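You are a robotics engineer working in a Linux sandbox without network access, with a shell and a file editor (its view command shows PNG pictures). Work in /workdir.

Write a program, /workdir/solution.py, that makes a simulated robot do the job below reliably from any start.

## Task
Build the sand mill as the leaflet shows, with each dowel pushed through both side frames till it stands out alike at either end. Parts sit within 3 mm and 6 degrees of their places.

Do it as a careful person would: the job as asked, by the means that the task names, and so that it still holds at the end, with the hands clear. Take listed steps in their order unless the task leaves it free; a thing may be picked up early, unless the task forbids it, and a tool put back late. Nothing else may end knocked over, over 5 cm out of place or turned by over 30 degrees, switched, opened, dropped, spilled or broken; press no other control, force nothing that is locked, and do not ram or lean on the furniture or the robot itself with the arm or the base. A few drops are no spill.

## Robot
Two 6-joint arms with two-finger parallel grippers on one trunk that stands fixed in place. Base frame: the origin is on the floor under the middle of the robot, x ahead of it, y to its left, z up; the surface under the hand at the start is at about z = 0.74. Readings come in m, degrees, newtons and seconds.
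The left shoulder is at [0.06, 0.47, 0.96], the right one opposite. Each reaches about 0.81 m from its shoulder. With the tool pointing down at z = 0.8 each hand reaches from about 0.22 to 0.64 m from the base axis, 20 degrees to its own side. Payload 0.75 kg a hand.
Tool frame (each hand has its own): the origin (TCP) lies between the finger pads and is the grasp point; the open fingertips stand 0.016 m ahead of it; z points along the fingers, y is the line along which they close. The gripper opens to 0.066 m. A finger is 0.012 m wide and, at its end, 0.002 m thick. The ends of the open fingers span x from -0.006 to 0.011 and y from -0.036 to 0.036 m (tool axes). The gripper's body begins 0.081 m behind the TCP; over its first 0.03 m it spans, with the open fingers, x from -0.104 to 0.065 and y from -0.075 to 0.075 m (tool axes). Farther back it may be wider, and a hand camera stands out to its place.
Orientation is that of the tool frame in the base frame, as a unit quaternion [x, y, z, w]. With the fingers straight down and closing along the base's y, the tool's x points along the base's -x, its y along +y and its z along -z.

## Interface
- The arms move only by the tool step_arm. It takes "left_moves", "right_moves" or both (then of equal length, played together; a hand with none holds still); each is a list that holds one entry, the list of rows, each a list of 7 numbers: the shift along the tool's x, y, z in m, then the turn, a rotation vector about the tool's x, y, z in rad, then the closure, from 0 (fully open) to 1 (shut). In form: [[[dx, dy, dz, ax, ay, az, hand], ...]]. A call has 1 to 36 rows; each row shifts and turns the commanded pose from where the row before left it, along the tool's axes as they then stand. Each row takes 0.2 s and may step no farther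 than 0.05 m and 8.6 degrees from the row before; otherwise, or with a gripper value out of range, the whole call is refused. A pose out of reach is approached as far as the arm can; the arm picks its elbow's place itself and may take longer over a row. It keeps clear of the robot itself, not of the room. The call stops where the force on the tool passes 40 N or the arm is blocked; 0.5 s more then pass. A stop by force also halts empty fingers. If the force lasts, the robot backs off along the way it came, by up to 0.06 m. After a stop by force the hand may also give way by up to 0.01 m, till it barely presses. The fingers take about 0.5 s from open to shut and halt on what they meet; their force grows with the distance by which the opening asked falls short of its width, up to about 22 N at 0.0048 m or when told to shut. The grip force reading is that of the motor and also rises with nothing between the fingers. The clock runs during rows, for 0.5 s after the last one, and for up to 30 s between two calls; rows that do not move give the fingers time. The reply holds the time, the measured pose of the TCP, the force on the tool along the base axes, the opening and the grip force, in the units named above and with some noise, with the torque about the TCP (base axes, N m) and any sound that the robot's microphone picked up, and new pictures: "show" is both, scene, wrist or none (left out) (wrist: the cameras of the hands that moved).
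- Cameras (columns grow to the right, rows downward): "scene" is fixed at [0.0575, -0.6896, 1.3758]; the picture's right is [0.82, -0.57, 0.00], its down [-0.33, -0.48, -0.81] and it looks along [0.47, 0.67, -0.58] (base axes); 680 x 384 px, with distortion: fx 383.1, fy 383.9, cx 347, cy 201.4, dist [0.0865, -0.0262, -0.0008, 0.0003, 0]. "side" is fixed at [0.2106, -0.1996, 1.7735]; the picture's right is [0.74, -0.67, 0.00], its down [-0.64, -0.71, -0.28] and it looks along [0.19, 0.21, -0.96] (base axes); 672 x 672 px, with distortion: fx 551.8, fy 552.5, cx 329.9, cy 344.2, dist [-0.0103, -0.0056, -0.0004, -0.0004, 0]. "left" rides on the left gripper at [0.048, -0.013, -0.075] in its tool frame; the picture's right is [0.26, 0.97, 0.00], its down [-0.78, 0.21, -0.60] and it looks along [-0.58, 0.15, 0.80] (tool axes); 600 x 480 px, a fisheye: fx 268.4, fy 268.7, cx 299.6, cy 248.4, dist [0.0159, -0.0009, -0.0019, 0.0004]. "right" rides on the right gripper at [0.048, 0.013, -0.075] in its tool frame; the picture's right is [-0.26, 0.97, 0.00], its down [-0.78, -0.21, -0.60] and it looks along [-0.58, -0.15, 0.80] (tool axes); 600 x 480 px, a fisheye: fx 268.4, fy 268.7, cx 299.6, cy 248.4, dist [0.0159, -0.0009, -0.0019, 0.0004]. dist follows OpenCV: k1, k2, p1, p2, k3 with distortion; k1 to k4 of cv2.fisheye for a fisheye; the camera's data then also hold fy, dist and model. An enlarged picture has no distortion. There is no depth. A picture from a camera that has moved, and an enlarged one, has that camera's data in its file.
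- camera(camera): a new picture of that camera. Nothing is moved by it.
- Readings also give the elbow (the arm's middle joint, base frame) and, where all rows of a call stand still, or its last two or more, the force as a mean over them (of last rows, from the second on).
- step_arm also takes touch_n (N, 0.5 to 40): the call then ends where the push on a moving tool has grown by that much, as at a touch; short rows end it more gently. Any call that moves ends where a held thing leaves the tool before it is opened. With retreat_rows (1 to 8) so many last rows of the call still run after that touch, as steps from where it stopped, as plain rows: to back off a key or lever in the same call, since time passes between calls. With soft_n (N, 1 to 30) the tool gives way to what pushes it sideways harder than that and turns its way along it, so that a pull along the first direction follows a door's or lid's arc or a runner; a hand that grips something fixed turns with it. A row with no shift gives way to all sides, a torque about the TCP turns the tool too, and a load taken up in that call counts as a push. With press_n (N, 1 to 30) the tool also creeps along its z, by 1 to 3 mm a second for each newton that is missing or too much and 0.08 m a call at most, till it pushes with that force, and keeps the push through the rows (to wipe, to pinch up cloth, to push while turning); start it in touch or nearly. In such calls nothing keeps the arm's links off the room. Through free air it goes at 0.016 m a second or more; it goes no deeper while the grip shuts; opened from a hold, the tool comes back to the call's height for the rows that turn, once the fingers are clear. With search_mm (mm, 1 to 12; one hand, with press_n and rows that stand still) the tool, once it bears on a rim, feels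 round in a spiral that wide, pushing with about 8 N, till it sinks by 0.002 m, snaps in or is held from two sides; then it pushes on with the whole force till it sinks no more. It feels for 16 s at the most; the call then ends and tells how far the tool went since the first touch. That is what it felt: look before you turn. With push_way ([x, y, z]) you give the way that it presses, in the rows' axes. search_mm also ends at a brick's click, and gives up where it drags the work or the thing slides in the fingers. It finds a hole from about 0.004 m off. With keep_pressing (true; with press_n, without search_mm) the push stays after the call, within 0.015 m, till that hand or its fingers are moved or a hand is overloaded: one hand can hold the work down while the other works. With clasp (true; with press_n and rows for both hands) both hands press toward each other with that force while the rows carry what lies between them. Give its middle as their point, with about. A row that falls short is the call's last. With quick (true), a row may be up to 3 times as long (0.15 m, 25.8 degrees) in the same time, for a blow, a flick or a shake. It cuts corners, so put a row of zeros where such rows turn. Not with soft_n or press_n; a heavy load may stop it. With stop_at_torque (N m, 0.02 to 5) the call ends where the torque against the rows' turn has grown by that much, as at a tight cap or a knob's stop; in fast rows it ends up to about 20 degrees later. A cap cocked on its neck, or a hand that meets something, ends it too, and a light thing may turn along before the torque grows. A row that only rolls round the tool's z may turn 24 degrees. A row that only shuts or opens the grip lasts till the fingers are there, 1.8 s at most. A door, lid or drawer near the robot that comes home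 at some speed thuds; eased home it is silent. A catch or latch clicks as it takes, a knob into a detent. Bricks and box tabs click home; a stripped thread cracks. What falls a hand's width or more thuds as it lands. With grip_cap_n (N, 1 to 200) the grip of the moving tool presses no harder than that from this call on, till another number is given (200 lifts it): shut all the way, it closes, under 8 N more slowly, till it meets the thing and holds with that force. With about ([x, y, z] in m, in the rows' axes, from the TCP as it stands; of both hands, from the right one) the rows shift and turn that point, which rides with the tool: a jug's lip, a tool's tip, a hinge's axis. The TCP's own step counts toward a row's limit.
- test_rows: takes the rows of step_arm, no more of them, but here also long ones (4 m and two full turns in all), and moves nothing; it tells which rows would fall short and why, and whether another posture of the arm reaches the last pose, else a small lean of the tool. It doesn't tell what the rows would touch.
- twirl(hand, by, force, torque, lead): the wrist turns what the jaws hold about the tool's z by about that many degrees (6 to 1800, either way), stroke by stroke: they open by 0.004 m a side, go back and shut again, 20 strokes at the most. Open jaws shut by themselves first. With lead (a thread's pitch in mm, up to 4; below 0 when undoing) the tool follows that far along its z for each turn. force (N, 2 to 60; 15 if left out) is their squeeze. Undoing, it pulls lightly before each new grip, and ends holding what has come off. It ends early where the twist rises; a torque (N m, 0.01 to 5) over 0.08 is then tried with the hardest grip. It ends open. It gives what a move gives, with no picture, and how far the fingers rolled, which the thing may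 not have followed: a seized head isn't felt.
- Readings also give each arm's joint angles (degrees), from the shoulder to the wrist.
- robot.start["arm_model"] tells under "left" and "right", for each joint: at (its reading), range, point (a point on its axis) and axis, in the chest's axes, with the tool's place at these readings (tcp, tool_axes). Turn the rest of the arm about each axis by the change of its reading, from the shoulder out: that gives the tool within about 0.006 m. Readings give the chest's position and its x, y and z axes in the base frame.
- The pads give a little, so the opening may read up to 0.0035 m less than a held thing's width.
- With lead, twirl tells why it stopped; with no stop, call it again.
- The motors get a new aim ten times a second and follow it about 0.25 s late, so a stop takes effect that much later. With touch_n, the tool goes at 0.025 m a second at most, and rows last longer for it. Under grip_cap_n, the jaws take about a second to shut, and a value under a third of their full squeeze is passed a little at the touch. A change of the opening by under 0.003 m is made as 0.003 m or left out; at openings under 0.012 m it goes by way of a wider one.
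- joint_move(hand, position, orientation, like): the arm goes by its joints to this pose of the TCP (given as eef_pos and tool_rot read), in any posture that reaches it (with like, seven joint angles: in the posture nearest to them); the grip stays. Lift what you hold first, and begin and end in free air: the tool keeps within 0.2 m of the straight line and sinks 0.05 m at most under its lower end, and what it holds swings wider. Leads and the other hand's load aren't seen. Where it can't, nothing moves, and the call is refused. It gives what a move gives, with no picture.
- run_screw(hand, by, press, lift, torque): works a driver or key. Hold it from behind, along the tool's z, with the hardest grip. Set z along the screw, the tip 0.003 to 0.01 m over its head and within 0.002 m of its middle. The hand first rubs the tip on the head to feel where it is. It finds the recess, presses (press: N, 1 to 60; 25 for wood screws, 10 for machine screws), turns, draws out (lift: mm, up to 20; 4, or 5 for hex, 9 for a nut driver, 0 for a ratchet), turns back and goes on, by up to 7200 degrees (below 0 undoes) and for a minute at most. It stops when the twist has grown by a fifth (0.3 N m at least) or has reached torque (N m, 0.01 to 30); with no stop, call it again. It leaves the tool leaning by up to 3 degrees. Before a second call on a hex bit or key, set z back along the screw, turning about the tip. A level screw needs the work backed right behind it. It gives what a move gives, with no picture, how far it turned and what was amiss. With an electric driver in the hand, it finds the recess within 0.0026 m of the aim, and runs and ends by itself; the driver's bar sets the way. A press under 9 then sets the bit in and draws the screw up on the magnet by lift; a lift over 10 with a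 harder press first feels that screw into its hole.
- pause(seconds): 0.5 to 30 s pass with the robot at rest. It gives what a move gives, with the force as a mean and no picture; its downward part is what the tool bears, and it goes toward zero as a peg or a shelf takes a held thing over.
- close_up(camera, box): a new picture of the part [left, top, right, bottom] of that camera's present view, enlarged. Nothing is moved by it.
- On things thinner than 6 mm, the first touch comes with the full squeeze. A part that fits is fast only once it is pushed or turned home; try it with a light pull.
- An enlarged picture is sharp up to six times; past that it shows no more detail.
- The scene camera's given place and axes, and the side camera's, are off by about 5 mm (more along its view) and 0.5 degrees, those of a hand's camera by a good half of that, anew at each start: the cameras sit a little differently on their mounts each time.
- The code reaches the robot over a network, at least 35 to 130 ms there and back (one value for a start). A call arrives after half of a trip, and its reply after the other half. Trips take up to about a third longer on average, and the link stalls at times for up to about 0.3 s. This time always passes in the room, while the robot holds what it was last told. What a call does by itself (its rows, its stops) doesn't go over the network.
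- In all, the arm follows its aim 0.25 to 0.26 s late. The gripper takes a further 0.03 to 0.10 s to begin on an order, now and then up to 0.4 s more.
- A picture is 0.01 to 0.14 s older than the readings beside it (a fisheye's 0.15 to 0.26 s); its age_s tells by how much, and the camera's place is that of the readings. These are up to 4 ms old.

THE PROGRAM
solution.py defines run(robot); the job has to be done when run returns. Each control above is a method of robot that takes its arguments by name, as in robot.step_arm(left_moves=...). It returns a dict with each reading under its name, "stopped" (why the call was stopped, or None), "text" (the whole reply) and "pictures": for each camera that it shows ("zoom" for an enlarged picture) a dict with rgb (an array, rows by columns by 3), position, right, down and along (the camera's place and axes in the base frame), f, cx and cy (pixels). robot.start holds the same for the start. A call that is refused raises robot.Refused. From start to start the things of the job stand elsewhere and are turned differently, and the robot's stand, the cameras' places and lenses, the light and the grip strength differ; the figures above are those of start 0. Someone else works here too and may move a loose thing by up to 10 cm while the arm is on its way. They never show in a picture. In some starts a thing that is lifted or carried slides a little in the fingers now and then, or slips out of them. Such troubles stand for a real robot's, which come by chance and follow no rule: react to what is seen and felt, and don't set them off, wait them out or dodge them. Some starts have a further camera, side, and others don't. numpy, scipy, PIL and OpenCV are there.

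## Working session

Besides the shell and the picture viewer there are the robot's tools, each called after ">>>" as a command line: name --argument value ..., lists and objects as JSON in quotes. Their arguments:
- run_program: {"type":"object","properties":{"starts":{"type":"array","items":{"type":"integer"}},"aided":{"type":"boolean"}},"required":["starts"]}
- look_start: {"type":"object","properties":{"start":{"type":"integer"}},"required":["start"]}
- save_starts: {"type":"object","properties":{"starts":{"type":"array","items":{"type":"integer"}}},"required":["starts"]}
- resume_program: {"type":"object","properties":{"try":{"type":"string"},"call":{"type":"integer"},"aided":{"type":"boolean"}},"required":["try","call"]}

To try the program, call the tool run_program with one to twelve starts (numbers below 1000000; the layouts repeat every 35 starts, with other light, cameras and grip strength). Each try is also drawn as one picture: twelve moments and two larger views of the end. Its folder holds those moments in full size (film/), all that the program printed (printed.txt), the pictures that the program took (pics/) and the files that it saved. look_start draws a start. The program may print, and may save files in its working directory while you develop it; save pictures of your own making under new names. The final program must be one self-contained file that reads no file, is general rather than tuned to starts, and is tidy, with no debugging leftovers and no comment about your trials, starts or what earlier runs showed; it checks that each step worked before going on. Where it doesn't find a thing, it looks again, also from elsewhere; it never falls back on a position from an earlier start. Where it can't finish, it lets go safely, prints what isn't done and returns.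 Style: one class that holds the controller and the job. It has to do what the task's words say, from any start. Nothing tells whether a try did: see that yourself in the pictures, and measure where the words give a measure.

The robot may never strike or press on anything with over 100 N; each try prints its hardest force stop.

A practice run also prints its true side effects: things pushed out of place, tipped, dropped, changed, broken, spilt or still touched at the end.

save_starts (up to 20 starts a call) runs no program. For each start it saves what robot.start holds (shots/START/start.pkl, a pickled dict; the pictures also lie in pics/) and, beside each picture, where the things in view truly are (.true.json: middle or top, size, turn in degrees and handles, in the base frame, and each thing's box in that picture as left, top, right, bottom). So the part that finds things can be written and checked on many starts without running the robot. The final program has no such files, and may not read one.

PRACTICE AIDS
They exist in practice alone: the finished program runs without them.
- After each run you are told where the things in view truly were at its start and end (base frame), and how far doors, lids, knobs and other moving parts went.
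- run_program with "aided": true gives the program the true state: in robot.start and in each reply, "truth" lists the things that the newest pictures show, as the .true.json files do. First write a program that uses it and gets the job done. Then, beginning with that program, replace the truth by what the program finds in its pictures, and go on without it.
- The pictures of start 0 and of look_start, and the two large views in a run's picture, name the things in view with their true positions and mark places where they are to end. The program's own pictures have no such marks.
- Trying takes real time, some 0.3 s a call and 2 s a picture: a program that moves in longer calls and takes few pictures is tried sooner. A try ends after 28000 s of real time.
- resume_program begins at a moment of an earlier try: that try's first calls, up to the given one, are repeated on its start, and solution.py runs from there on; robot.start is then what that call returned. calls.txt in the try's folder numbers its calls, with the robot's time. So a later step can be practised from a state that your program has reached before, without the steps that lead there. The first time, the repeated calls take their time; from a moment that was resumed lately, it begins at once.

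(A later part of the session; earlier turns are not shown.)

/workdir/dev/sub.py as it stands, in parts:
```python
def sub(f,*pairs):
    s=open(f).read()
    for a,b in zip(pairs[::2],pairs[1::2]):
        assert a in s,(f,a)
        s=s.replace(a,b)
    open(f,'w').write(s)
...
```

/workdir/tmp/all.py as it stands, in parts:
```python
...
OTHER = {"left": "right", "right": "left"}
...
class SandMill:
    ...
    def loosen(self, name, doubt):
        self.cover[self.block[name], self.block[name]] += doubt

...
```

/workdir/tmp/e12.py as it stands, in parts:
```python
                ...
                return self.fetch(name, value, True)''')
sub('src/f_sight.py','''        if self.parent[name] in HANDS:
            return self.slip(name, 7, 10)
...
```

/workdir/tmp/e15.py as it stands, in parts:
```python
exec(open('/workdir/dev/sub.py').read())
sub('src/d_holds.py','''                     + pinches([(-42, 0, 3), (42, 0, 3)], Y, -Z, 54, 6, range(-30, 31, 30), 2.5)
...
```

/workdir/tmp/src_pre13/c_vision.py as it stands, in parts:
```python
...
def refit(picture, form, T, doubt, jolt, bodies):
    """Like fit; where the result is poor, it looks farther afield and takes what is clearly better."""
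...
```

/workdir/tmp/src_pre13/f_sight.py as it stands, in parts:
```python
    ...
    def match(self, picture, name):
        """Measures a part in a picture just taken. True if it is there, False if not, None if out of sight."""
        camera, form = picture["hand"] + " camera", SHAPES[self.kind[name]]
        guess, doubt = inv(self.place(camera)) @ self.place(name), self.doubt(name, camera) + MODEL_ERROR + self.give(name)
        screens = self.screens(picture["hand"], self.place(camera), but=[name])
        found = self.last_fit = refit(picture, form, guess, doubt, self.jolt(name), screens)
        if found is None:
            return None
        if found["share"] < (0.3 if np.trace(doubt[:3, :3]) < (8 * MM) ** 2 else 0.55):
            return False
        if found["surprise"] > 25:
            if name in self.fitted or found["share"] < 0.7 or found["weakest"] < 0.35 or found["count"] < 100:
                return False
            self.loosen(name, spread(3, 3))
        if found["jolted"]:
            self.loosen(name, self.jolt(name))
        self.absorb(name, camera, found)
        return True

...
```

```bash
cd /workdir && python3 - <<'E'
exec(open('/workdir/dev/sub.py').read())
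sub('src/f_sight.py',
'''        found = self.last_fit = refit(picture, form, guess, doubt, self.jolt(name), screens)
''',
'''        # From across the mill, so little shows of a dowel being pushed in that another could be taken for its end.
        jolt = self.jolt(name) * (self.parent[name] != OTHER[picture["hand"]] or name not in {*self.dowels} & {*self.fitted})
        found = self.last_fit = refit(picture, form, guess, doubt, jolt, screens)
''',
'''        if found["jolted"]:
            self.loosen(name, self.jolt(name))
''',
'''        if found["jolted"]:
            self.loosen(name, jolt)
''')
E
cat src/b_shapes.py; sed -n 1,150p src/c_vision.py
```

```text
# ---------------------------------------------------------------- shapes of the parts
# Drawn in millimetres. A shape has samples of its edges (place, direction, and for each of the
# two faces that meet there its normal, width and material), cones for outlines that depend on
# the view, and convex solids for hiding and for clearance.

TABLE, TEAL, WOOD, BROWN, BLUE, YELLOW, RED, ORANGE, GREEN, WHITE, BEECH, END_GRAIN = range(12)
UPRIGHT = about(0, 90)


def edge_rows(points, along, face_a, face_b):
    columns = [points, along]
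    for normal, width, material in (face_a, face_b):
        columns += [normal, [width], [material]]
    return np.hstack([np.broadcast_to(c, (len(points), np.shape(c)[-1])) for c in columns])


def straight_edge(a, b, face_a, face_b, gap=3.0):
    a, b = np.array(a, float), np.array(b, float)
    count = max(1, round(np.linalg.norm(b - a) / gap))
    share = (np.arange(count)[:, None] + 1) / (count + 1)
    return edge_rows(a + share * (b - a), unit(b - a), face_a, face_b)


def round_edge(centre, radius, face_a, face_b, count=24):
    """A circle about z; each face's normal is given as (outward, upward)."""
    angle = (np.arange(count) + 0.5) * 2 * np.pi / count
    out = np.c_[np.cos(angle), np.sin(angle), 0 * angle]
    faces = [(unit(out * n[0] + Z * n[1]), w, m) for n, w, m in (face_a, face_b)]
    return edge_rows(centre + radius * out, np.cross(Z, out), *faces)


def cut_edges(path, levels, depth, face, side, width=10, gap=3.0):
    """Edges of a flat part along a path that has the material on its left; levels: (z, facing)."""
    rows = []
    for a, b in zip(path, path[1:]):
        out = unit(np.array([b[1] - a[1], a[0] - b[0], 0.0]))
        for z, facing in levels:
            rows.append(straight_edge((*a, z), (*b, z), (Z * facing, width, face), (out, depth, side), gap))
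    return rows


def outline(x0, x1, y0, y1, radius=0):
    if not radius:
        return [(x0, y0), (x1, y0), (x1, y1), (x0, y1), (x0, y0)]
    corners = [(x1 - radius, y0 + radius), (x1 - radius, y1 - radius),
               (x0 + radius, y1 - radius), (x0 + radius, y0 + radius)]
    path = [(x + radius * np.cos(a), y + radius * np.sin(a))
            for k, (x, y) in enumerate(corners) for a in (90 * k + np.arange(-90, 1, 30)) * DEG]
    return path + path[:1]


def window(x0, x1, y0, y1):
    return outline(x0, x1, y0, y1)[::-1]


def block(x0, x1, y0, y1, z0, z1):
    return np.array([(x, y, z) for x in (x0, x1) for y in (y0, y1) for z in (z0, z1)], float)


def turned(*profile, sides=12):
    return np.array([(r * np.cos(a), r * np.sin(a), z)
                     for r, z in profile for a in np.arange(sides) * 2 * np.pi / sides])


def solid(corners):
    """A convex body in metres, as its corners, its planes and a ball around it."""
    planes = np.unique(ConvexHull(corners).equations.round(7), axis=0)
    middle = (corners.min(0) + corners.max(0)) / 2
    return {"corners": corners, "planes": planes, "middle": middle,
            "radius": np.linalg.norm(corners - middle, axis=1).max()}


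def shape(rows, solids, cones=(), stand=np.eye(4), bulk=None, rounded=False):
    """Bulk is what others have to keep clear of: one box or cylinder around each of these bodies."""
    edges = np.vstack(rows) if rows else np.zeros((0, 16))
    for first in (0, 3, 6, 11):
        edges[:, first:first + 3] = edges[:, first:first + 3] @ stand[:3, :3].T
    edges[:, [0, 1, 2, 9, 14]] *= MM
    middles, sizes, points = [], [], []
    for corners in bulk or solids:
        middle, half = (corners.max(0) + corners.min(0)) / 2, np.ptp(corners, axis=0) / 2
        grid = np.stack(np.meshgrid(*[np.linspace(-1, 1, 2 + int(h / 11)) for h in half]), -1).reshape(-1, 3)
        grid = grid[np.abs(grid).max(1) == 1]
        if rounded:
            grid[:, :2] = unit(grid[:, :2]) * np.abs(grid[:, :2]).max(1, keepdims=True)
        middles.append(middle)
        sizes.append([*half, half[0] * rounded])
        points.append(middle + grid * half)
    return {"edges": edges, "cones": cones, "turned": rounded, "stand": stand,
            "solids": [solid(apply(stand, s) * MM) for s in solids],
            "boxes": stand @ pose(np.array(middles) * MM), "sizes": np.array(sizes) * MM,
            "points": apply(stand, np.vstack(points) * MM)}


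def base_shape():
    rim = outline(-102, 102, -56, 56, 10)
    rows = cut_edges(rim, [(0, 1)], 18, TEAL, BROWN, gap=5) + cut_edges(rim, [(-18, -1)], 18, WOOD, BROWN, gap=10)
    rows += cut_edges(window(-54.6, 54.6, -19.6, 19.6), [(0, 1)], 12, TEAL, BROWN, gap=4)
    for x in (-74, 74):
        for y in (-25, 25):
            rows += cut_edges(window(x - 12.15, x + 12.15, y - 3.15, y + 3.15), [(0, 1)], 6, TEAL, BROWN)
    walls = [(-100, 100, 19.6, 55), (-100, 100, -55, -19.6), (54.6, 101, -50, 50), (-101, -54.6, -50, 50)]
    return shape(rows, [block(*w, -18, 0) for w in walls] + [block(-55, 55, -20, 20, -18, -12)])


def tray_shape():
    rim = outline(-54, 54, -19, 19)
    rows = cut_edges(rim, [(26.5, 1)], 26, WHITE, WHITE, width=2.5) + cut_edges(rim, [(1, -1)], 26, WHITE, WHITE, gap=6)
    rows += cut_edges(window(-51.4, 51.4, -16.4, 16.4), [(26.5, 1)], 24, WHITE, WHITE, width=2.5, gap=5)
    rows += [straight_edge((x, y, 0), (x, y, 27), (X * np.sign(x), 30, WHITE), (Y * np.sign(y), 30, WHITE))
             for x, y in rim[:4]]
    walls = [(-54, 54, 16.5, 19), (-54, 54, -19, -16.5), (51.5, 54, -19, 19), (-54, -51.5, -19, 19)]
    return shape(rows, [block(*w, 0, 27) for w in walls] + [block(-54, 54, -19, 19, 0, 2.5)])


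def frame_shape():
    paths = [[(-86, 161), (-86, 140), (-90, 140), (-90, 0), (-86, 0), (-86, -6)],
             [(-62, -6), (-62, 0), (62, 0), (62, -6)],
             [(86, -6), (86, 0), (90, 0), (90, 140), (86, 140), (86, 161)],
             [(62, 161), (62, 140), (58, 140), (58, 66), (-2, 66), (-2, 106), (-58, 106),
              (-58, 140), (-62, 140), (-62, 161)],
             window(-58, 58, 16, 36), window(-58, -14, 48, 76)]
    rows = [r for path in paths for r in cut_edges(path, [(3, 1), (-3, -1)], 6, WOOD, BROWN, gap=4)]
    solids = [block(-58, 58, 0, 16, -3, 3), block(-58, 58, 36, 48, -3, 3), block(-14, 58, 48, 66, -3, 3),
              block(-14, -2, 66, 76, -3, 3), block(-58, -2, 76, 106, -3, 3)]
    for x, height in HOLES.values():
        rows += [round_edge((x, height, 3 * s), 5.15, ((0, s), 6, WOOD), ((-1, 0), 6, BROWN), 16) for s in (1, -1)]
    for x in (-74, 74):
        solids += [block(x - 16, x + 16, 0, 140, -3, 3),
                   np.vstack([block(x - 12, x + 12, -6, 161, -3, 3), block(x - 9, x + 9, -11, 167, -1, 1)])]
        for end, up in ((167.2, 1), (-11.5, -1)):
            rows += [straight_edge((x - 9, end, s), (x + 9, end, s), (unit(Z * 3 * s + Y * up), 6, WOOD),
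                                   (Y * up, 2, WOOD)) for s in (1, -1)]
    return shape(rows, solids, stand=UPRIGHT)


def deck_shape():
    pad = outline(54, 94, -36, 36, 5)
    half = [(54, -27)] + pad[12:16] + pad[:12] + [(54, 27), (-54, 27)]
    rows = []
    for s in (1, -1):
        path = [(s * x, s * y) for x, y in half]
        rows += cut_edges(path, [(6, 1)], 6, BLUE, BROWN, gap=4) + cut_edges(path, [(0, -1)], 6, WOOD, BROWN, gap=8)
        for y in (-25, 25):
            rows += cut_edges(window(74 * s - 12.2, 74 * s + 12.2, y - 3.2, y + 3.2), [(6, 1)], 6, BLUE, BROWN, 7)
    rows.append(round_edge((-14, 0, 6), 17.2, ((0, 1), 9, BLUE), ((-1, 0), 6, BROWN), 32))
    pieces = [(-55, 55, 17, 27), (-55, 55, -27, -17), (-55, -29, -17, 17), (1, 55, -17, 17), (55, 93, -35, 35), (-93, -55, -35, 35)]
    return shape(rows, [block(*piece, 0, 6) for piece in pieces])


def turned_shape(profile, rims, material, solids, stand=np.eye(4), rows=(), bulk=None):
    """A part turned about z. The profile (radius, height) runs up its outside and down its inside."""
    materials = np.broadcast_to(material, len(profile) - 1)
    faces = [((z1 - z0, r0 - r1), np.hypot(r1 - r0, z1 - z0) + 8 * (r0 != r1 and z0 != z1), m)
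             for (r0, z0), (r1, z1), m in zip(profile, profile[1:], materials)]
    rows = list(rows) + [round_edge((0, 0, profile[k][1]), profile[k][0], faces[k - 1], faces[k],
                                    max(20, int(1.6 * profile[k][0]))) for k in rims]
    cones = [(*a, *b, m) for a, b, m in zip(profile, profile[1:], materials) if b[1] > a[1] + 2]
    return shape(rows, solids, cones, stand, bulk, rounded=True)


def dowel_shape():
    profile = [(0, -48), (3.4, -48), (5, -45.4), (5, 45.4), (3.4, 48), (0, 48)]
    materials = [END_GRAIN, END_GRAIN, BEECH, END_GRAIN, END_GRAIN]
    return turned_shape(profile, (1, 2, 3, 4), materials, [turned(*profile[1:5], sides=8)], UPRIGHT)


def hopper_shape():
    profile = [(0, 0), (16, 0), (17, 2), (17, 12), (20, 12), (27, 28), (27, 44), (24, 44), (24, 28)]
    return turned_shape(profile, (1, 6, 7), ORANGE, [turned(*profile[1:4]), turned(*profile[4:7], sides=16)])


def sieve_shape():
    profile = [(0, 0), (22.1, 0), (23.7, 2.5), (23.7, 7), (27, 7), (27, 21), (24, 21), (24, 9)]
    return turned_shape(profile, (1, 4, 5, 6), GREEN, [turned(*profile[1:4]), turned(*profile[4:6], sides=16)])


def wheel_shape(colour):
    """Eight paddles on a hub. The clear discs beside them hardly show in a picture."""
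    rows, hub = [], turned((10, -20), (10, 20), sides=8)
    solids = [hub]
    for k in range(8):
        out, across = spin(2, 45 * k * DEG)[:, :2].T
        for s in (1, -1):
            flank, tip = (across * s, 15, colour), (out, 2, colour)
            inner, outer = 13 * out + 1.1 * s * across, 27.7 * out + 1.1 * s * across
            rows.append(straight_edge(outer - 17 * Z, outer + 17 * Z, flank, tip, 4))
            rows += [straight_edge(inner + 17 * e * Z, outer + 17 * e * Z, flank, (e * Z, 2, colour), 4) for e in (1, -1)]
        solids.append(block(0, 27.7, -1.1, 1.1, -17, 17) @ spin(2, 45 * k * DEG).T)
    profile = [(5.5, -18), (7, -20), (10, -20), (10, 20), (7, 20), (5.5, 18)]
    wheel = turned_shape(profile, (1, 2, 3, 4), colour, solids, UPRIGHT, rows, [hub, turned((28, -19), (28, 19))])
    return dict(wheel, pane=np.array([17, 2, 28]) * MM)


def board_shape(length, width, thick, radius, height):
    rim = outline(-length / 2, length / 2, -width / 2, width / 2, radius)
    rows = cut_edges(rim, [(thick, 1), (0, -1)], thick, WOOD, BROWN, gap=6)
    return shape(rows, [block(1 - length / 2, length / 2 - 1, 1 - width / 2, width / 2 - 1, 0, thick)],
                 bulk=[block(-length / 2, length / 2, -width / 2, width / 2, 0, height)])


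def rest_shape():
    """The dowels' rest: a board between two notched rails."""
    rails = [(-90, 90, 25, 31), (-90, 90, -31, -25)]
    return shape([], [block(-88, 88, -25, 25, 0, 4)] + [block(*rail, 0, 9) for rail in rails],
                 bulk=[block(-88, 88, -25, 25, 0, 4)] + [block(*rail, 0, 16) for rail in rails])


def leaflet_shape():
    rows = cut_edges(outline(0, 350, -206.5, 206.5), [(0, 1)], 1, WHITE, WHITE, width=20, gap=12)
    return shape(rows, [block(0, 350, -206, 206, -30, 0)], stand=about(1, -43))


WHEELS = ("yellow", "red")
HOLES = {"low axle": (24, 54), "high axle": (-26, 94), "low pin": (74, 151.8), "high pin": (-74, 151.8)}
SHAPES = {"base": base_shape(), "tray": tray_shape(), "frame": frame_shape(), "deck": deck_shape(),
          "dowel": dowel_shape(), "hopper": hopper_shape(), "sieve": sieve_shape(),
          "yellow": wheel_shape(YELLOW), "red": wheel_shape(RED), "rack": board_shape(196, 96, 18, 8, 18),
          "cradle": board_shape(160, 60, 4, 5, 10), "rest": rest_shape(), "leaflet": leaflet_shape(),
          "prop": shape([], [block(-60, 60, -25, 25, 0, 11)])}


# ---------------------------------------------------------------- pictures

# Each material's colour beside the table's, as log(red / green), log(blue / green) and log(brightness);
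# then the direction in which its saturation varies, and the deviations along it, across it and in brightness.
COLOURS = np.float32([
    [0.00, 0.00, -0.05, 0, 0.03, 0.03, 0.25],
    [-0.62, -0.13, -0.27, 0, 0.16, 0.04, 0.22],
    [0.25, -0.38, -0.15, -58, 0.10, 0.04, 0.33],
    [0.29, -0.30, -0.95, -52, 0.16, 0.07, 0.38],
    [-0.18, 0.43, -0.53, -50, 0.12, 0.06, 0.22],
    [0.29, -1.25, -0.35, -86, 0.55, 0.05, 0.32],
    [1.08, -0.07, -0.80, 0, 0.42, 0.06, 0.36],
    [0.66, -0.72, -0.50, -68, 0.45, 0.09, 0.45],
    [-0.62, -0.62, -0.80, 45, 0.36, 0.10, 0.50],
    [0.12, -0.14, -0.05, -50, 0.05, 0.03, 0.30],
    [0.34, -0.49, -0.28, -60, 0.09, 0.04, 0.38],
    [0.30, -0.38, -0.80, -55, 0.15, 0.05, 0.60]])
WHITENING = np.float32(spin(2, -COLOURS[:, 3] * DEG) / COLOURS[:, 4:, None])


def tones(rgb):
    """The three colour measures of each pixel."""
    level = np.log(cv2.GaussianBlur(rgb.astype(np.float32), (0, 0), 0.6) + 10)
    return cv2.transform(level, np.float32([[1, -1, 0], [0, -1, 1], [0.3, 0.5, 0.2]]))


def likeness(tone, material):
    """From 0 to 1: how well these colours suit the material (one for all, or one each)."""
    off = tone - COLOURS[material, :3]
    off = np.einsum("ijk,ik->ij", WHITENING[material], off) if np.ndim(material) else off @ WHITENING[material].T
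    return 1 / (1 + np.einsum("...i,...i", off, off) / 8) ** 2


def project(picture, points):
    """Pixels of points that are given in the camera's axes."""
    x, y, z = np.moveaxis(points, -1, 0)
    k = picture.get("dist")
    if picture.get("model") == "fisheye":
        side = np.maximum(np.hypot(x, y), 1e-9)
        angle = np.arctan2(side, z)
        scale = angle * np.polyval([*k[::-1], 1], angle ** 2) / side
        x, y = x * scale, y * scale
    else:
        x, y = x / np.maximum(z, 1e-3), y / np.maximum(z, 1e-3)
        if k is not None:
            r2 = np.minimum(x * x + y * y, 2)
            scale = np.polyval([k[4], k[1], k[0], 1], r2)
            x, y = (x * scale + 2 * k[2] * x * y + k[3] * (r2 + 2 * x * x),
                    y * scale + 2 * k[3] * x * y + k[2] * (r2 + 2 * y * y))
    return np.stack([x * picture["f"] + picture["cx"], y * picture.get("fy", picture["f"]) + picture["cy"]], -1)


def rays(picture, pixels):
    """Unit directions, in the camera's axes, through these pixels."""
    flat = (np.asarray(pixels, float) - [picture["cx"], picture["cy"]]) / [picture["f"], picture.get("fy", picture["f"])]
    k = picture.get("dist")
    if picture.get("model") == "fisheye":
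        angle = seen = np.linalg.norm(flat, axis=-1, keepdims=True)
        for _ in range(3):
            angle = seen / np.polyval([*k[::-1], 1], angle ** 2)
        return np.concatenate([unit(flat) * np.sin(angle), np.cos(angle)], -1)
    true = flat
    for _ in range(0 if k is None else 4):
        true = flat / np.polyval([k[4], k[1], k[0], 1], (true ** 2).sum(-1, keepdims=True))
    return unit(np.concatenate([true, np.ones_like(true[..., :1])], -1))


def in_view(picture, points, border=4):
    pixels = project(picture, points)
    size = np.array(picture["rgb"].shape[1::-1])
    ahead = points[..., 2] > 0.49 * norm(points)
    return ahead & (pixels >= border).all(-1) & (pixels < size - border).all(-1)


def hidden(points, bodies):
    """Which points (camera's axes) lie behind one of the bodies: (solids, pose, margin)."""
    behind = np.zeros(len(points), bool)
    ways = unit(points)
    for solids, T, margin in bodies:
        eye = -T[:3, 3] @ T[:3, :3]
        for body in solids:
            middle = apply(T, body["middle"])
            along = ways @ middle
            near = np.flatnonzero((middle @ middle - along ** 2 < (body["radius"] + max(margin, 0)) ** 2) & ~behind)
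            if not len(near):
                continue
            normals = body["planes"][:, :3]
            rate = points[near] @ T[:3, :3] @ normals.T
            cross = (margin - body["planes"][:, 3] - normals @ eye) / np.where(rate == 0, 1e-12, rate)
            enter = np.where(rate < 0, cross, 0).max(1)
            leave = np.where(rate >= 0, cross, 1).min(1)
            behind[near] = enter < np.minimum(leave, 1)
    return behind


def refracted(edges, eye, pane):
    """Where a wheel's edges seem to be, for an eye that looks through one of its clear discs."""
    inner, thick, radius = pane
    edges = edges[(np.abs(edges[:, 1]) < inner + thick / 4) | (edges[:, 1] * (eye[1] - edges[:, 1]) > 0)]
    side, sight = np.sign(eye[1]), unit(eye - edges[:, :3])
    cosine, depth = np.maximum(side * sight[:, 1], 1e-6), inner - side * edges[:, 1]
    crossing = edges[:, :3] + sight * (depth / cosine)[:, None]
    through = (norm(crossing[:, ::2]) < radius) & (depth > -thick / 4) & (abs(eye[1]) > inner)
    edges[:, 1] += through * side * thick * (1 - cosine / np.sqrt(1.25 + cosine ** 2))
    return edges


def apparent_edges(form, eye):
    """A part's edge samples for an eye (in the part's axes), with the outlines of its turned faces."""
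    if "pane" in form:
        return refracted(form["edges"], eye, form["pane"])
    stand = form["stand"][:3, :3]
    eye = eye @ stand / MM
    rows = [form["edges"]]
    for r0, z0, r1, z1, material in form["cones"]:
        slope = (r1 - r0) / (z1 - z0)
        cosine = (r0 + slope * (eye[2] - z0)) / max(np.hypot(eye[0], eye[1]), 1e-6)
        for s in (1, -1) if abs(cosine) < 0.98 else ():
            out, across = spin(2, np.arctan2(eye[1], eye[0]) + s * np.arccos(cosine))[:, :2].T
            normal = unit(out - slope * Z)
            front, back = (stand @ (normal - 0.2 * s * across), 6 * r0 * MM, material), (
                stand @ (normal + 0.2 * s * across), 0, material)
            line = straight_edge(stand @ (r0 * out + z0 * Z), stand @ (r1 * out + z1 * Z), front, back, 2)
            line[:, :3] *= MM
            rows.append(line)
    return np.vstack(rows)


def marks(picture, form, T, bodies, most=500):
    """The edge samples that a part at pose T (camera's axes) shows in a picture."""
    eye = -T[:3, 3] @ T[:3, :3]
    edges = apparent_edges(form, eye)
    sight = eye - edges[:, :3]
    faces = edges[:, 6:].reshape(-1, 2, 5)
    across = unit(np.cross(edges[:, 3:6], sight))
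    facing = np.einsum("ijk,ik->ij", faces[..., :3], sight) > 0
    inward = unit(np.einsum("ijk,ijk->ij", faces[..., :3], faces[:, ::-1, :3])[..., None] * faces[..., :3]
                  - faces[:, ::-1, :3])
    reach = np.einsum("ijk,ik->ij", inward, across) * faces[..., 3]
    width = np.abs(reach) * facing * picture["f"] / np.linalg.norm(sight, axis=1)[:, None]
    points = apply(T, edges[:, :3])
    smooth = facing.all(1) & (np.einsum("ij,ij->i", faces[:, 0, :3], faces[:, 1, :3]) > 0.6) & form["turned"]
    keep = np.flatnonzero((width.max(1) > 2) & ~smooth & in_view(picture, points))
    keep = keep[~hidden(points[keep], [(form["solids"], T, -0.3 * MM), *bodies])]
    if len(keep) < 16:
        return None
    keep = keep[np.linspace(0, len(keep) - 1, min(most, len(keep))).astype(int)]
    edges, faces, points, width = edges[keep], faces[keep], points[keep], width[keep]
```

```bash
cd /workdir && cat src/c_vision2.py src/d_arm.py src/d_holds.py
```

```text
# ---------------------------------------------------------------- finding things

def lying(materials, *ways):
    """Poses on the table, each given as height, tilt about x, and how far either way its turn about z matters."""
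    return [(shift(z=height) @ about(0, tilt), turn, materials) for height, tilt, turn in ways]


# In the order in which they are searched for. The first of each thing's poses is the one that it is laid out in.
WOODS = [WOOD, BROWN, BEECH, END_GRAIN]
RESTING = {
    "base": lying([TEAL], (18, 0, 90)), "prop": lying([BLUE], (0, 0, 90)), "rack": lying(WOODS, (0, 0, 90)),
    "hopper": lying([ORANGE], (0, 0, 0), (44, 180, 0), (17, 70, 180)),
    "sieve": lying([GREEN], (0, 0, 0), (21, 180, 0), (27, 90, 180)),
    "yellow": lying([YELLOW], (28, 0, 90), (20, 90, 0)), "red": lying([RED], (28, 0, 90), (20, 90, 0)),
    "rest": lying(WOODS, (0, 0, 90)), "cradle": lying(WOODS, (0, 0, 90)),
    "leaflet": lying(list(range(1, len(COLOURS))), (10, 0, 30)),
    "tray": lying([WHITE], (0, 0, 90), (27, 180, 90), (19, 90, 180)),
    "deck": lying([BLUE], (12, 0, 180), (0, 0, 180)) + lying(WOODS, (6, 180, 180)),
    "frame": lying(WOODS, (18, 0, 180), (3, 90, 180), (3, -90, 180)),
    "dowel": lying(WOODS, (15, 0, 90), (5, 0, 90))}
# Holders are known by what they hold: its kind and the poses that it may have there.
LOADS = {"rack": [("frame", shift(0, y, 18) @ about(2, [0, 180])) for y in (-27, 27)],
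         "rest": [("dowel", shift([x], 0, 15)) for x in (-66, -22, 22, 66)],
         "prop": [("deck", shift([0], 0, 12) @ about(2, [0, 180]))]}
# What a thing's colours leave open.
VARIANTS = {"leaflet": shift(y=[-90, -60, -30, 0, 30, 60, 90]), **dict.fromkeys(WHEELS, about(1, [0, 15, 30]))}
NAMES = {"frame": ["frame 1", "frame 2"], "dowel": ["dowel 1", "dowel 2", "dowel 3", "dowel 4"]}
GROUND = np.stack(np.meshgrid(np.arange(0.1, 1.0, 0.008), np.arange(-0.8, 0.8, 0.008), TABLE_TOP, indexing="ij"), -1)[:, :, 0]
# The left hand's views of the table: x and y of the point looked at, the tool's tilt and its distance.
OVERVIEWS = ((345, 60, 5, 315), (640, 80, 36, 440), (640, 380, 36, 440), (345, 420, 5, 315))


def support(found):
    """How much a fit speaks for the part being there."""
    return np.sqrt(found["count"]) * (found["share"] - 0.5) if found else 0.0


def look_up(picture, image, points, otherwise):
    """The image's values at points that are given in the camera's axes."""
    seen = in_view(picture, points)
    column, row = np.moveaxis(project(picture, points) * seen[..., None] + 0.5, -1, 0).astype(int)
    return np.where(seen, image[row, column], otherwise)


def suits(picture, materials):
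    """An image of how well each pixel suits these materials, and no other better."""
    if "alike" not in picture:
        picture["alike"] = np.array([likeness(picture["tone"], material) for material in range(len(COLOURS))])
        picture["odds"] = picture["alike"] / COLOURS[:, 4:].prod(1)[:, None, None] ** 0.7
    lead = picture["odds"][materials].max(0) / picture["odds"].max(0)
    return np.minimum(2 * picture["alike"][materials].max(0), 1) * lead


def bare_table(picture, camera):
    """The cells of the ground that a picture shows to be one piece of bare table."""
    bare = np.uint8(look_up(picture, suits(picture, [TABLE]), apply(inv(camera), GROUND), 0) > 0.6)
    labels = cv2.connectedComponents(cv2.morphologyEx(bare, cv2.MORPH_OPEN, np.ones((3, 3), np.uint8)))[1]
    sizes = np.bincount(labels.ravel(), minlength=2)[1:]
    return np.isin(labels, 1 + np.flatnonzero(sizes > sizes.max() / 4))


def within(hull, points, margin=0.0):
    return (points[..., :2] @ hull[:, :2].T + hull[:, 2] < -margin).all(-1)


def coarse(picture, test):
    """An image of the pixels whose rays (camera's axes) pass a test, and of their neighbours."""
    rows, columns = picture["rgb"].shape[:2]
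    grid = np.stack(np.meshgrid(np.arange(2, columns, 4), np.arange(2, rows, 4)), -1)
    mask = test(rays(picture, grid).reshape(-1, 3)).reshape(grid.shape[:2])
    return cv2.resize(cv2.dilate(np.uint8(mask), np.ones((2, 2), np.uint8)), (columns, rows)) > 0


def covered(picture, bodies):
    return coarse(picture, lambda ways: hidden(2 * ways, bodies))


def at_height(eyes, ways, height):
    """Where rays come down to that height over the table."""
    return eyes + ways * ((TABLE_TOP + height - eyes[..., 2]) / np.minimum(ways[:, 2], -0.01))[:, None]


def off_table(picture, hull):
    eye = picture["eye"]
    return coarse(picture, lambda ways: ~within(hull, at_height(eye[:3, 3], ways @ eye[:3, :3].T, 0)))


def probes(shapes, dice):
    """Points inside these shapes, and points on the table around them."""
    bodies = [apply(T, body["corners"]) for form, T in shapes for body in form["solids"]]
    areas = np.array([ConvexHull(corners).area for corners in bodies])
    inside = np.array([dice.dirichlet(np.full(len(bodies[k]), 3 / len(bodies[k]))) @ bodies[k]
                       for k in dice.choice(len(bodies), 120, p=areas / areas.sum())])
    corners = np.vstack(bodies)
    rim = corners[ConvexHull(corners[:, :2]).vertices] * [1, 1, 0]
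    rim = np.vstack([rim, rim[:1]])
    lengths = np.r_[0, np.cumsum(norm(np.diff(rim, axis=0)))]
    rim = resample(rim, lengths, np.linspace(0, lengths[-1], 40, endpoint=False))
    around = rim + 0.009 * unit(np.cross(np.roll(rim, -1, 0) - np.roll(rim, 1, 0), Z))
    return inside, dice.permutation(around)


def sightings(views, shapes, turn, hull, boxes, dice):
    """Poses on the table, with their merit: the shapes cover their colour, with table all around, and lie in no box."""
    inside, around = map(np.float32, probes(shapes, dice))

    def poses(tries):
        return pose(tries * [1, 1, 0] + TABLE_TOP * Z, spin(2, tries[..., 2]))

    def merit(tries, step):
        total, seen, world = 0, 0.5, np.float32(poses(tries))
        for view in views:
            T = np.float32(inv(view["eye"])) @ world
            colour = look_up(view, view["colour"], apply(T, inside[::step]), 0)
            total += colour.mean(-1) + look_up(view, view["table"], apply(T, around[::step]), 0).mean(-1)
            seen += (colour != 0).mean(-1)
        return total / seen - (box_gaps(apply(world, inside[::2 * step]), boxes) < 0).mean(-1)

    ways = [rays(view, np.argwhere(view["colour"] > 0.2)[:, ::-1]) @ view["eye"][:3, :3].T for view in views]
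    eyes = np.repeat([view["eye"][:3, 3] for view in views], list(map(len, ways)), 0)
    some = dice.integers(max(len(eyes), 1), size=50000 * bool(len(eyes)))
    eyes, ways, points = eyes[some], np.vstack(ways)[some], inside[dice.integers(len(inside), size=len(some))]
    turns = dice.uniform(-turn, turn, len(some)) * DEG
    tries = np.c_[(at_height(eyes, ways, points[:, 2]) - (spin(2, turns) @ points[..., None])[..., 0])[:, :2], turns]
    tries = tries[within(hull, tries)][:4000]
    if not len(tries):
        return []
    radius = norm(around - around.mean(0)).mean()

    def distinct(tries, merits, apart, count):
        kept = []
        for k in np.argsort(-merits):
            if len(kept) < count and all(norm((tries[k] - tries[kept]) * [1, 1, radius]) > apart * radius):
                kept.append(k)
        return kept

    best = tries[distinct(tries, merit(tries, 4), 0.7, 12)]
    for scatter in (0.25, 0.15, 0.08, 0.04, 0.02):
        tries = best[:, None] + dice.normal(0, scatter, (len(best), 50, 3)) * [radius, radius, turn > 0]
        tries[:, 0] = best
        merits = merit(tries, 1)
        best = np.take_along_axis(tries, np.argsort(-merits)[:, :4, None], 1).mean(1)
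    merits = merits.max(1)
    say('   merits',np.round(np.sort(merits)[::-1],2))
    return [(merits[k], poses(best[k])) for k in distinct(best, merits, 0.3, 8) if merits[k] > max(0.08, merits.max() / 2)]


# ---------------------------------------------------------------- the arms

HANDS = ("left", "right")
OTHER = {"left": "right", "right": "left"}
SIDE = {"left": 1, "right": -1}
JOINT_SIGNS = {"left": np.array([-1, 1, 1, -1, 1, -1]), "right": np.ones(6)}
# The range that is used: inside the stops, and clear of a straight elbow and a straight wrist.
JOINT_LOW = np.array([-100, -99, 22, -170, 15, -170]) * DEG
JOINT_HIGH = np.array([100, 66, 170, 170, 121, 170]) * DEG
UPPER_ARM, FOREARM, HAND = np.array([0.05955, 0, 0.3]), 0.3, 0.1997
FULL_OPENING = 66
PARKED = {hand: np.array([15 * SIDE[hand], -45, 115, 0, 75, 0]) * DEG for hand in HANDS}
COMPLIANCE = np.array([0.2, 0.165, 0.143, 0.5, 0.5, 0.5]) * DEG


def chain(q):
    """Each joint's axes, the elbow, the wrist and the tool's pose, all seen from the shoulder."""
    turns = [spin(2, q[..., 0])]
    for joint, axis in enumerate((1, 1, 2, 1, 2), 1):
        turns.append(turns[-1] @ spin(axis, q[..., joint]))
    elbow = turns[1] @ UPPER_ARM
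    wrist = elbow + FOREARM * turns[2][..., 2]
    return turns, elbow, wrist, pose(wrist + HAND * turns[5][..., 2], turns[5])


def forward(q):
    return chain(q)[3]


def jacobian(q):
    """How the tool moves, in its own axes, with each joint."""
    turns, elbow, wrist, T = chain(q)
    axes = np.array([turn[:, axis] for turn, axis in zip(turns, (2, 1, 1, 2, 1, 2))])
    levers = T[:3, 3] - np.array([0 * elbow, 0 * elbow, elbow, wrist, wrist, wrist])
    return np.c_[np.cross(axes, levers) @ T[:3, :3], axes @ T[:3, :3]].T


def backward(T):
    """The posture for a pose of the tool; not a number where the arm is too short."""
    wrist = T[..., :3, 3] - HAND * T[..., :3, 2]
    upper, kink = norm(UPPER_ARM), np.arctan2(UPPER_ARM[0], UPPER_ARM[2])
    cosine = (norm(wrist) ** 2 - upper ** 2 - FOREARM ** 2) / (2 * upper * FOREARM)
    bend = np.arccos(np.where(np.abs(cosine) < 1, cosine, np.nan))
    waist = np.arctan2(wrist[..., 1], wrist[..., 0])
    shoulder = (np.arctan2(norm(wrist[..., :2]), wrist[..., 2]) - kink
                - np.arctan2(FOREARM * np.sin(bend), upper + FOREARM * np.cos(bend)))
    M = spin(1, -shoulder - bend - kink) @ spin(2, -waist) @ T[..., :3, :3]
    return np.stack([waist, shoulder, bend + kink, np.arctan2(M[..., 1, 2], M[..., 0, 2]),
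                     np.arccos(np.clip(M[..., 2, 2], -1, 1)), np.arctan2(M[..., 2, 1], -M[..., 2, 0])], -1)


def wrist_reach(q):
    """How far the wrist is ahead of the waist's axis; right over it, the waist's angle would be undefined."""
    return UPPER_ARM[0] * np.cos(q[..., 1]) + UPPER_ARM[2] * np.sin(q[..., 1]) + FOREARM * np.sin(q[..., 1] + q[..., 2])


def strain(q):
    """A cost that grows toward the ends of the joints' range; infinite beyond them."""
    room = np.minimum(q - JOINT_LOW, JOINT_HIGH - q) / (np.array([20, 12, 25, 25, 20, 25]) * DEG)
    room[..., 0] = np.minimum(room[..., 0], (wrist_reach(q) - 0.07) / 0.04)
    room = np.nan_to_num(room, nan=-1)
    return np.where(room.min(-1) < 0, np.inf, (np.maximum(1 - room, 0) ** 2).sum(-1))


def aims_for(q, way):
    """The poses to ask for, so that the soft joints, which sag and stick, come to these postures going that way."""
    turns, elbow, wrist, T = chain(q)
    weights = ((elbow / 2, 7.8, 2), ((elbow + wrist) / 2, 6.9, 4), (0.55 * wrist + 0.45 * T[..., :3, 3], 7.8, 6))
    torque = np.zeros(q.shape)
    for joint, (axis, pivot) in enumerate(((1, 0), (1, elbow), (2, wrist), (1, wrist)), 1):
        for place, weight, joints in weights:
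            if joint < joints:
                torque[..., joint] -= weight * np.cross(turns[joint][..., axis], place - pivot)[..., 2]
    friction = (np.abs(torque) * [0, 0.118, 0.11, 0, 0, 0] + [0.16, -0.02, 0, 0.1, 0.17, 0.12]) * DEG
    return forward(q - torque * COMPLIANCE + way * friction)


def finger_section(depth):
    """Across a finger, that many millimetres behind its tip: x from and to, y from and to."""
    half, middle = np.interp(depth, (0, 66, 74), (5.5, 27.5, 19)), np.interp(depth, (0, 66), (3.5, 0.5))
    return middle - half, middle + half, 0.1 * min(depth, 66), np.interp(depth, (0, 49, 66), (2, 23.6, 25.5))


def finger_balls():
    balls = []
    for depth in (1.5, 5, 10, 16, 24, 34, 46, 60, 76):
        x0, x1, y0, y1 = finger_section(depth)
        radius = (y1 - y0) / 2
        count = 1 + int(np.ceil((x1 - x0 - 2 * radius) / (radius + 4)))
        balls += [(x, y0 + radius, 16 - depth, radius) for x in np.linspace(x0 + radius, x1 - radius, count)]
    return np.array(balls)


def finger_shape(sign):
    depths = (0, 20, 49, 66, 88)
    return shape([], [np.vstack([block(*finger_section(d), 16 - d, 16 - d) for d in ends]) * [1, sign, 1]
                      for ends in zip(depths, depths[1:])])


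def palm_shape(sign):
    return shape([], [block(-20, 20, -75, 75, -100, -73), block(47, 66, -10 - 13 * sign, 10 - 13 * sign, -95, -75),
                      block(-104, -55, -21, 21, -133, -90), block(-55, 0, -15, 15, -135, -105),
                      block(-30, 30, -32, 32, -220, -100)])


FINGER_BALLS = finger_balls()
FINGERS = {sign: finger_shape(sign) for sign in (1, -1)}
PALMS = {hand: palm_shape(SIDE[hand]) for hand in HANDS}
LINK = shape([], [block(-30, 45, -35, 35, -20, 300)])
TRUNK = [block(-200, 172, -620, 620, 770, 835), block(-40, 140, 380, 560, 835, 1000), block(-40, 140, -560, -380, 835, 1000)]
BODY, FURNITURE = shape([], TRUNK), shape([], [block(100, 1100, -900, 900, 700, 740), *TRUNK])
SITE = shape([], [block(-132, 132, -86, 86, -18, 170)])
UNKNOWN = shape([], [block(200, 1100, -900, 900, 500, 740)])


def hand_balls(hand, opening):
    """Balls (x, y, z, radius; tool axes, metres) that fill the gripper, opened that many millimetres."""
    finger = FINGER_BALLS + [0, opening / 2, 0, 0]
    palm = [(x, y, -87, 16) for x in (-7, 7) for y in np.linspace(-62, 62, 7)]
    palm += [(x, y, z, 14) for x in (-91, -68) for y in (-9, 9) for z in (-103, -120)]
    palm += [(56, -13 * SIDE[hand], -85, 16), (33, 0, -88, 9), (-40, 0, -122, 17)]
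    palm += [(0, 0, z, 36) for z in (-128, -165, -200)]
    return np.vstack([finger, finger * [1, -1, 1, 1], palm]) * MM


def box_gaps(points, boxes):
    """The distance of each point from the nearest of the boxes (negative inside)."""
    poses, sizes = boxes
    flat = points.reshape(-1, 3).astype(np.float32)
    low, high = flat.min(0), flat.max(0)
    reach = (np.abs(poses[:, :3, :3]) @ sizes[:, :3, None])[..., 0] + 0.08
    near = ((poses[:, :3, 3] + reach > low) & (poses[:, :3, 3] - reach < high)).all(1)
    gaps = np.full(len(flat), 0.08, np.float32)
    for back, (a, b, c, radius) in zip(inv(poses[near]).astype(np.float32), sizes[near].astype(np.float32)):
        x, y, z = np.abs(back[:3, :3] @ flat.T + back[:3, 3:])
        x, y, z = x - (a - radius), y - (b - radius), z - c
        side = np.hypot(np.maximum(x, 0), np.maximum(y, 0)) + np.minimum(np.maximum(x, y), 0) - radius
        np.minimum(gaps, np.hypot(np.maximum(side, 0), np.maximum(z, 0)) + np.minimum(np.maximum(side, z), 0), gaps)
    return gaps.reshape(points.shape[:-1])


def boxes_of(shapes):
    return np.concatenate([T @ form["boxes"] for form, T in shapes]), np.concatenate([form["sizes"] for form, _ in shapes])


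def joined(*boxes):
    return tuple(map(np.concatenate, zip(*boxes)))


def hand_shapes(hand, tool, opening):
    return [*((FINGERS[s], tool @ shift(y=s * opening / 2)) for s in (1, -1)), (PALMS[hand], tool)]


def pace(path, speed=1.0):
    """The running length of a path of postures, in rows at that share of the full speed."""
    T = forward(path)
    steps = np.maximum(norm(np.diff(T[:, :3, 3], axis=0)) / 0.036, np.abs(np.diff(path, axis=0)).max(1) / (8 * DEG))
    steps = np.maximum(steps, norm(log(inv(T[:-1]) @ T[1:])[:, 3:]) / (7 * DEG))
    return np.r_[0, np.cumsum(steps)] / speed


def resample(path, lengths, at):
    return np.stack([np.interp(at, lengths, joint) for joint in path.T], -1)


def between(a, b, count):
    return a + np.linspace(0, 1, count)[:, None] * (b - a)


def straight(A, B, count):
    """Poses along the straight line from A to B."""
    share = np.linspace(0, 1, count)[:, None]
    turn = Rotation.from_rotvec(share * log(inv(A) @ B)[3:]).as_matrix()
    return pose(A[:3, 3] + share * (B - A)[:3, 3], A[:3, :3] @ turn)


def pointing(azimuth, tilt, roll):
    """The tool leaning from straight down toward an azimuth; at roll 0 its camera is on the upper side."""
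    return about(2, azimuth) @ about(1, -np.asarray(tilt)) @ about(0, 180) @ about(2, roll)


def backing(tool, line):
    """The vector along that line which leads back from the tool."""
    return line * -np.sign(tool[..., :3, 2] @ line)[..., None]


# ---------------------------------------------------------------- ways to hold the parts

SLACK = 14


def pinches(points, closing, way, width, bite, tilts, cost=0.0, rolls=(0, 180)):
    """Holds that close along an axis on one of these points. The fingers come along the given way, or
    tilted about that axis, and their tips reach past the point by the bite."""
    axes = pose(turn=np.column_stack([np.cross(closing, way), closing, way]))
    pad = np.array([3.5, 0, 16 - bite])
    return [(shift(*point) @ axes @ about(1, tilt) @ about(2, roll) @ shift(*-pad), width, pad * MM, cost)
            for point in points for tilt in tilts for roll in rolls]


def hold_set(kind, holds, axis=None, flip=None):
    """Keeps the holds in which the hand is clear of the part. A round part has an axis; flip is an axis
    about which half a turn leaves the part as it was."""
    own = boxes_of([(SHAPES[kind], np.eye(4))])
    kept = []
    for hold in holds:
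        balls = hand_balls("left", min(hold[1] + SLACK, FULL_OPENING))
        if (box_gaps(apply(hold[0], balls[:, :3]), own) - balls[:, 3]).min() > 1.5 * MM:
            kept.append(hold)
    return dict(zip(("tool", "width", "pad", "cost"), map(np.array, zip(*kept))), axis=axis, flip=flip)


def symmetries(kind, step=10):
    holds = HOLDS[kind]
    turns = np.eye(4)[None] if holds["axis"] is None else about(holds["axis"], np.arange(0, 360, step))
    return turns if holds["flip"] is None else np.concatenate([turns, turns @ about(holds["flip"], 180)])


def wheel_holds(kind):
    return hold_set(kind, pinches([(0, 0, 22)], Y, -Z, 38, 6, [0], rolls=[0])
                    + pinches([(0, -16, 0)], X, Y, 56, 8, (0, 20, 40), 1), axis=1, flip=2)


def cup_holds(kind, height, bite):
    return hold_set(kind, pinches([(0, 0, height)], X, -Z, 54, bite, range(0, 181, 15)), axis=2)


# The dowel's first hold is the one that it is pushed in with: at its very end, the camera facing its tip.
HOLDS = {
    "base": hold_set("base", pinches([(0, 37.8, -5)], Y, -Z, 36.4, 4, range(-45, 46, 15))
                     + pinches([(-25, 37.8, -5), (25, 37.8, -5)], Y, -Z, 36.4, 4, range(-45, 46, 15), 1.5)
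                     + pinches([(78.3, 0, -5)], X, -Z, 47.4, 4, range(-45, 46, 15), 1.5), flip=2),
    "tray": hold_set("tray", pinches([(0, 0, 21.5)], Y, -Z, 38, 4.5, range(-60, 61, 15))
                     + pinches([(-32, 0, 21), (32, 0, 21)], Y, -Z, 38, 5, range(-60, 61, 30), 1)
                     + pinches([(52.7, 0, 23)], X, -Z, 2.6, 5, range(-45, 46, 15), 2)
                     + pinches([(-32, 0, 8), (32, 0, 8)], Y, Z, 38, 5, (-30, 0, 30), 1)
                     + pinches([(-32, 16, 13.5), (32, 16, 13.5)], Z, -Y, 27, 5, (-30, 0, 30), 1), flip=2),
    "frame": hold_set("frame", pinches([(-10, 0, 90)], Y, -Z, 6, 8, range(-30, 46, 15))
                      + pinches([(-42, 0, 92), (10, 0, 52)], Y, -Z, 6, 8, range(-30, 46, 15), 1)
                      + pinches([(-74, 0, 120), (74, 0, 120), (-74, 0, 60), (74, 0, 60)], Y, -Z, 6, 8, range(-90, 91, 45), 2)
                      + [hold for way in (Y, -Y) for hold in pinches([(5, 0, 51.5)], Z, way, 31, 1.5, (-20, 0, 20), 5)
                         + pinches([(74, 0, 90)], X, way, 32, 1.5, (-20, 0, 20), 6)]),
    "deck": hold_set("deck", pinches([(0, 0, 3)], Y, -Z, 54, 6, range(-45, 46, 15))
                     + pinches([(-25, 0, 3), (25, 0, 3)], Y, -Z, 54, 6, range(-45, 46, 15), 1)
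                     + pinches([(-14, 22, 3), (-14, -22, 3)], Y, -Z, 10.5, 4, range(-45, 46, 15), 2)
                     + [hold for way in (Z, -Z) for hold in
                        pinches([(-28, 0, 3), (0, 0, 3), (28, 0, 3)], Y, way, 54, 1.5, (0,), 4)]),
    "dowel": hold_set("dowel", pinches([(0, -40.5, 0)], X, -Z, 10, 6.5, [57], rolls=[0])
                      + pinches([(0, 12, 0)], X, -Z, 10, 5, range(-30, 31, 15), 0.3)
                      + pinches([(0, 40, 0)], X, -Z, 10, 5, range(-30, 31, 15), 0.6)
                      + pinches([(0, 25, 0)], X, -Z, 10, 3, range(-30, 31, 15), 1), axis=1, flip=2),
    "yellow": wheel_holds("yellow"), "red": wheel_holds("red"),
    "hopper": cup_holds("hopper", 36, 6), "sieve": cup_holds("sieve", 14, 4)}
# The poses of the tool whose shut fingertips touch the middle of a dowel's end.
FINGERTIPS = shift(y=-48) @ pose(turn=HOLDS["dowel"]["tool"][0, :3, :3]) @ about(1, [0, -20, -10, 10]) @ shift(-8, 0, -16)
# Above the deck, there is room to grip a dowel till it is so many millimetres short of its place.
SHORT = 5
PUSHING = shift(y=-SHORT) @ HOLDS["dowel"]["tool"][0]
# A dowel is twisted to and fro by so many degrees as it is pushed; by less where there is no room.
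SWINGS = (12, 9, 6)
# Through a wheel a dowel is led downhill by so many degrees, on its way in and on its way out.
SLOPE_IN, SLOPE_OUT = 0.7, -1.2
# A wheel waits for its dowel so many millimetres off the middle, its hub close behind the nearer frame.
HUB_REACH = 1.5
# How a frame moves as it leans by one degree in its slots.
LEANING = adjoint(shift(z=-6)) @ np.r_[0, 0, 0, X * DEG]


def straddles(xs, middle, height, opening):
    """Braces from above with open fingers: the tool's pose on the base, for a push along its y; the opening; a cost."""
    return [(shift(x, middle, height) @ about(1, tilt) @ about(0, 180) @ about(2, roll) @ shift(-3.5, 0, -16), opening, 0)
            for x in xs for tilt in range(-30, 31, 15) for roll in (0, 180)]


def props():
    """Braces with shut fingertips against the posts of the far frame."""
    tools = pointing(*np.array(np.meshgrid((-130, -110, -90, -70, -50), (60, 80), (0, 90, 180, 270))).reshape(3, -1))
    foremost = apply(tools, block(-5.5, 5.5, -2, 2, 0, 0))[..., 1].min(1)
    return [(shift(x, 28 - y, 116) @ tool @ shift(-3.5, 0, -16), 0, 2) for x in (-74, 74) for tool, y in zip(tools, foremost)]


# Bare frames are held by two tabs, each with one finger; once the deck joins them, one touch holds both.
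BRACES = {decked: [np.array(column) for column in zip(*braces)] for decked, braces in (
    (False, straddles((-74, 74), 6, 157, 45.6)), (True, straddles((-35, 0, 35), -5.3, 139, FULL_OPENING) + props()))}
```

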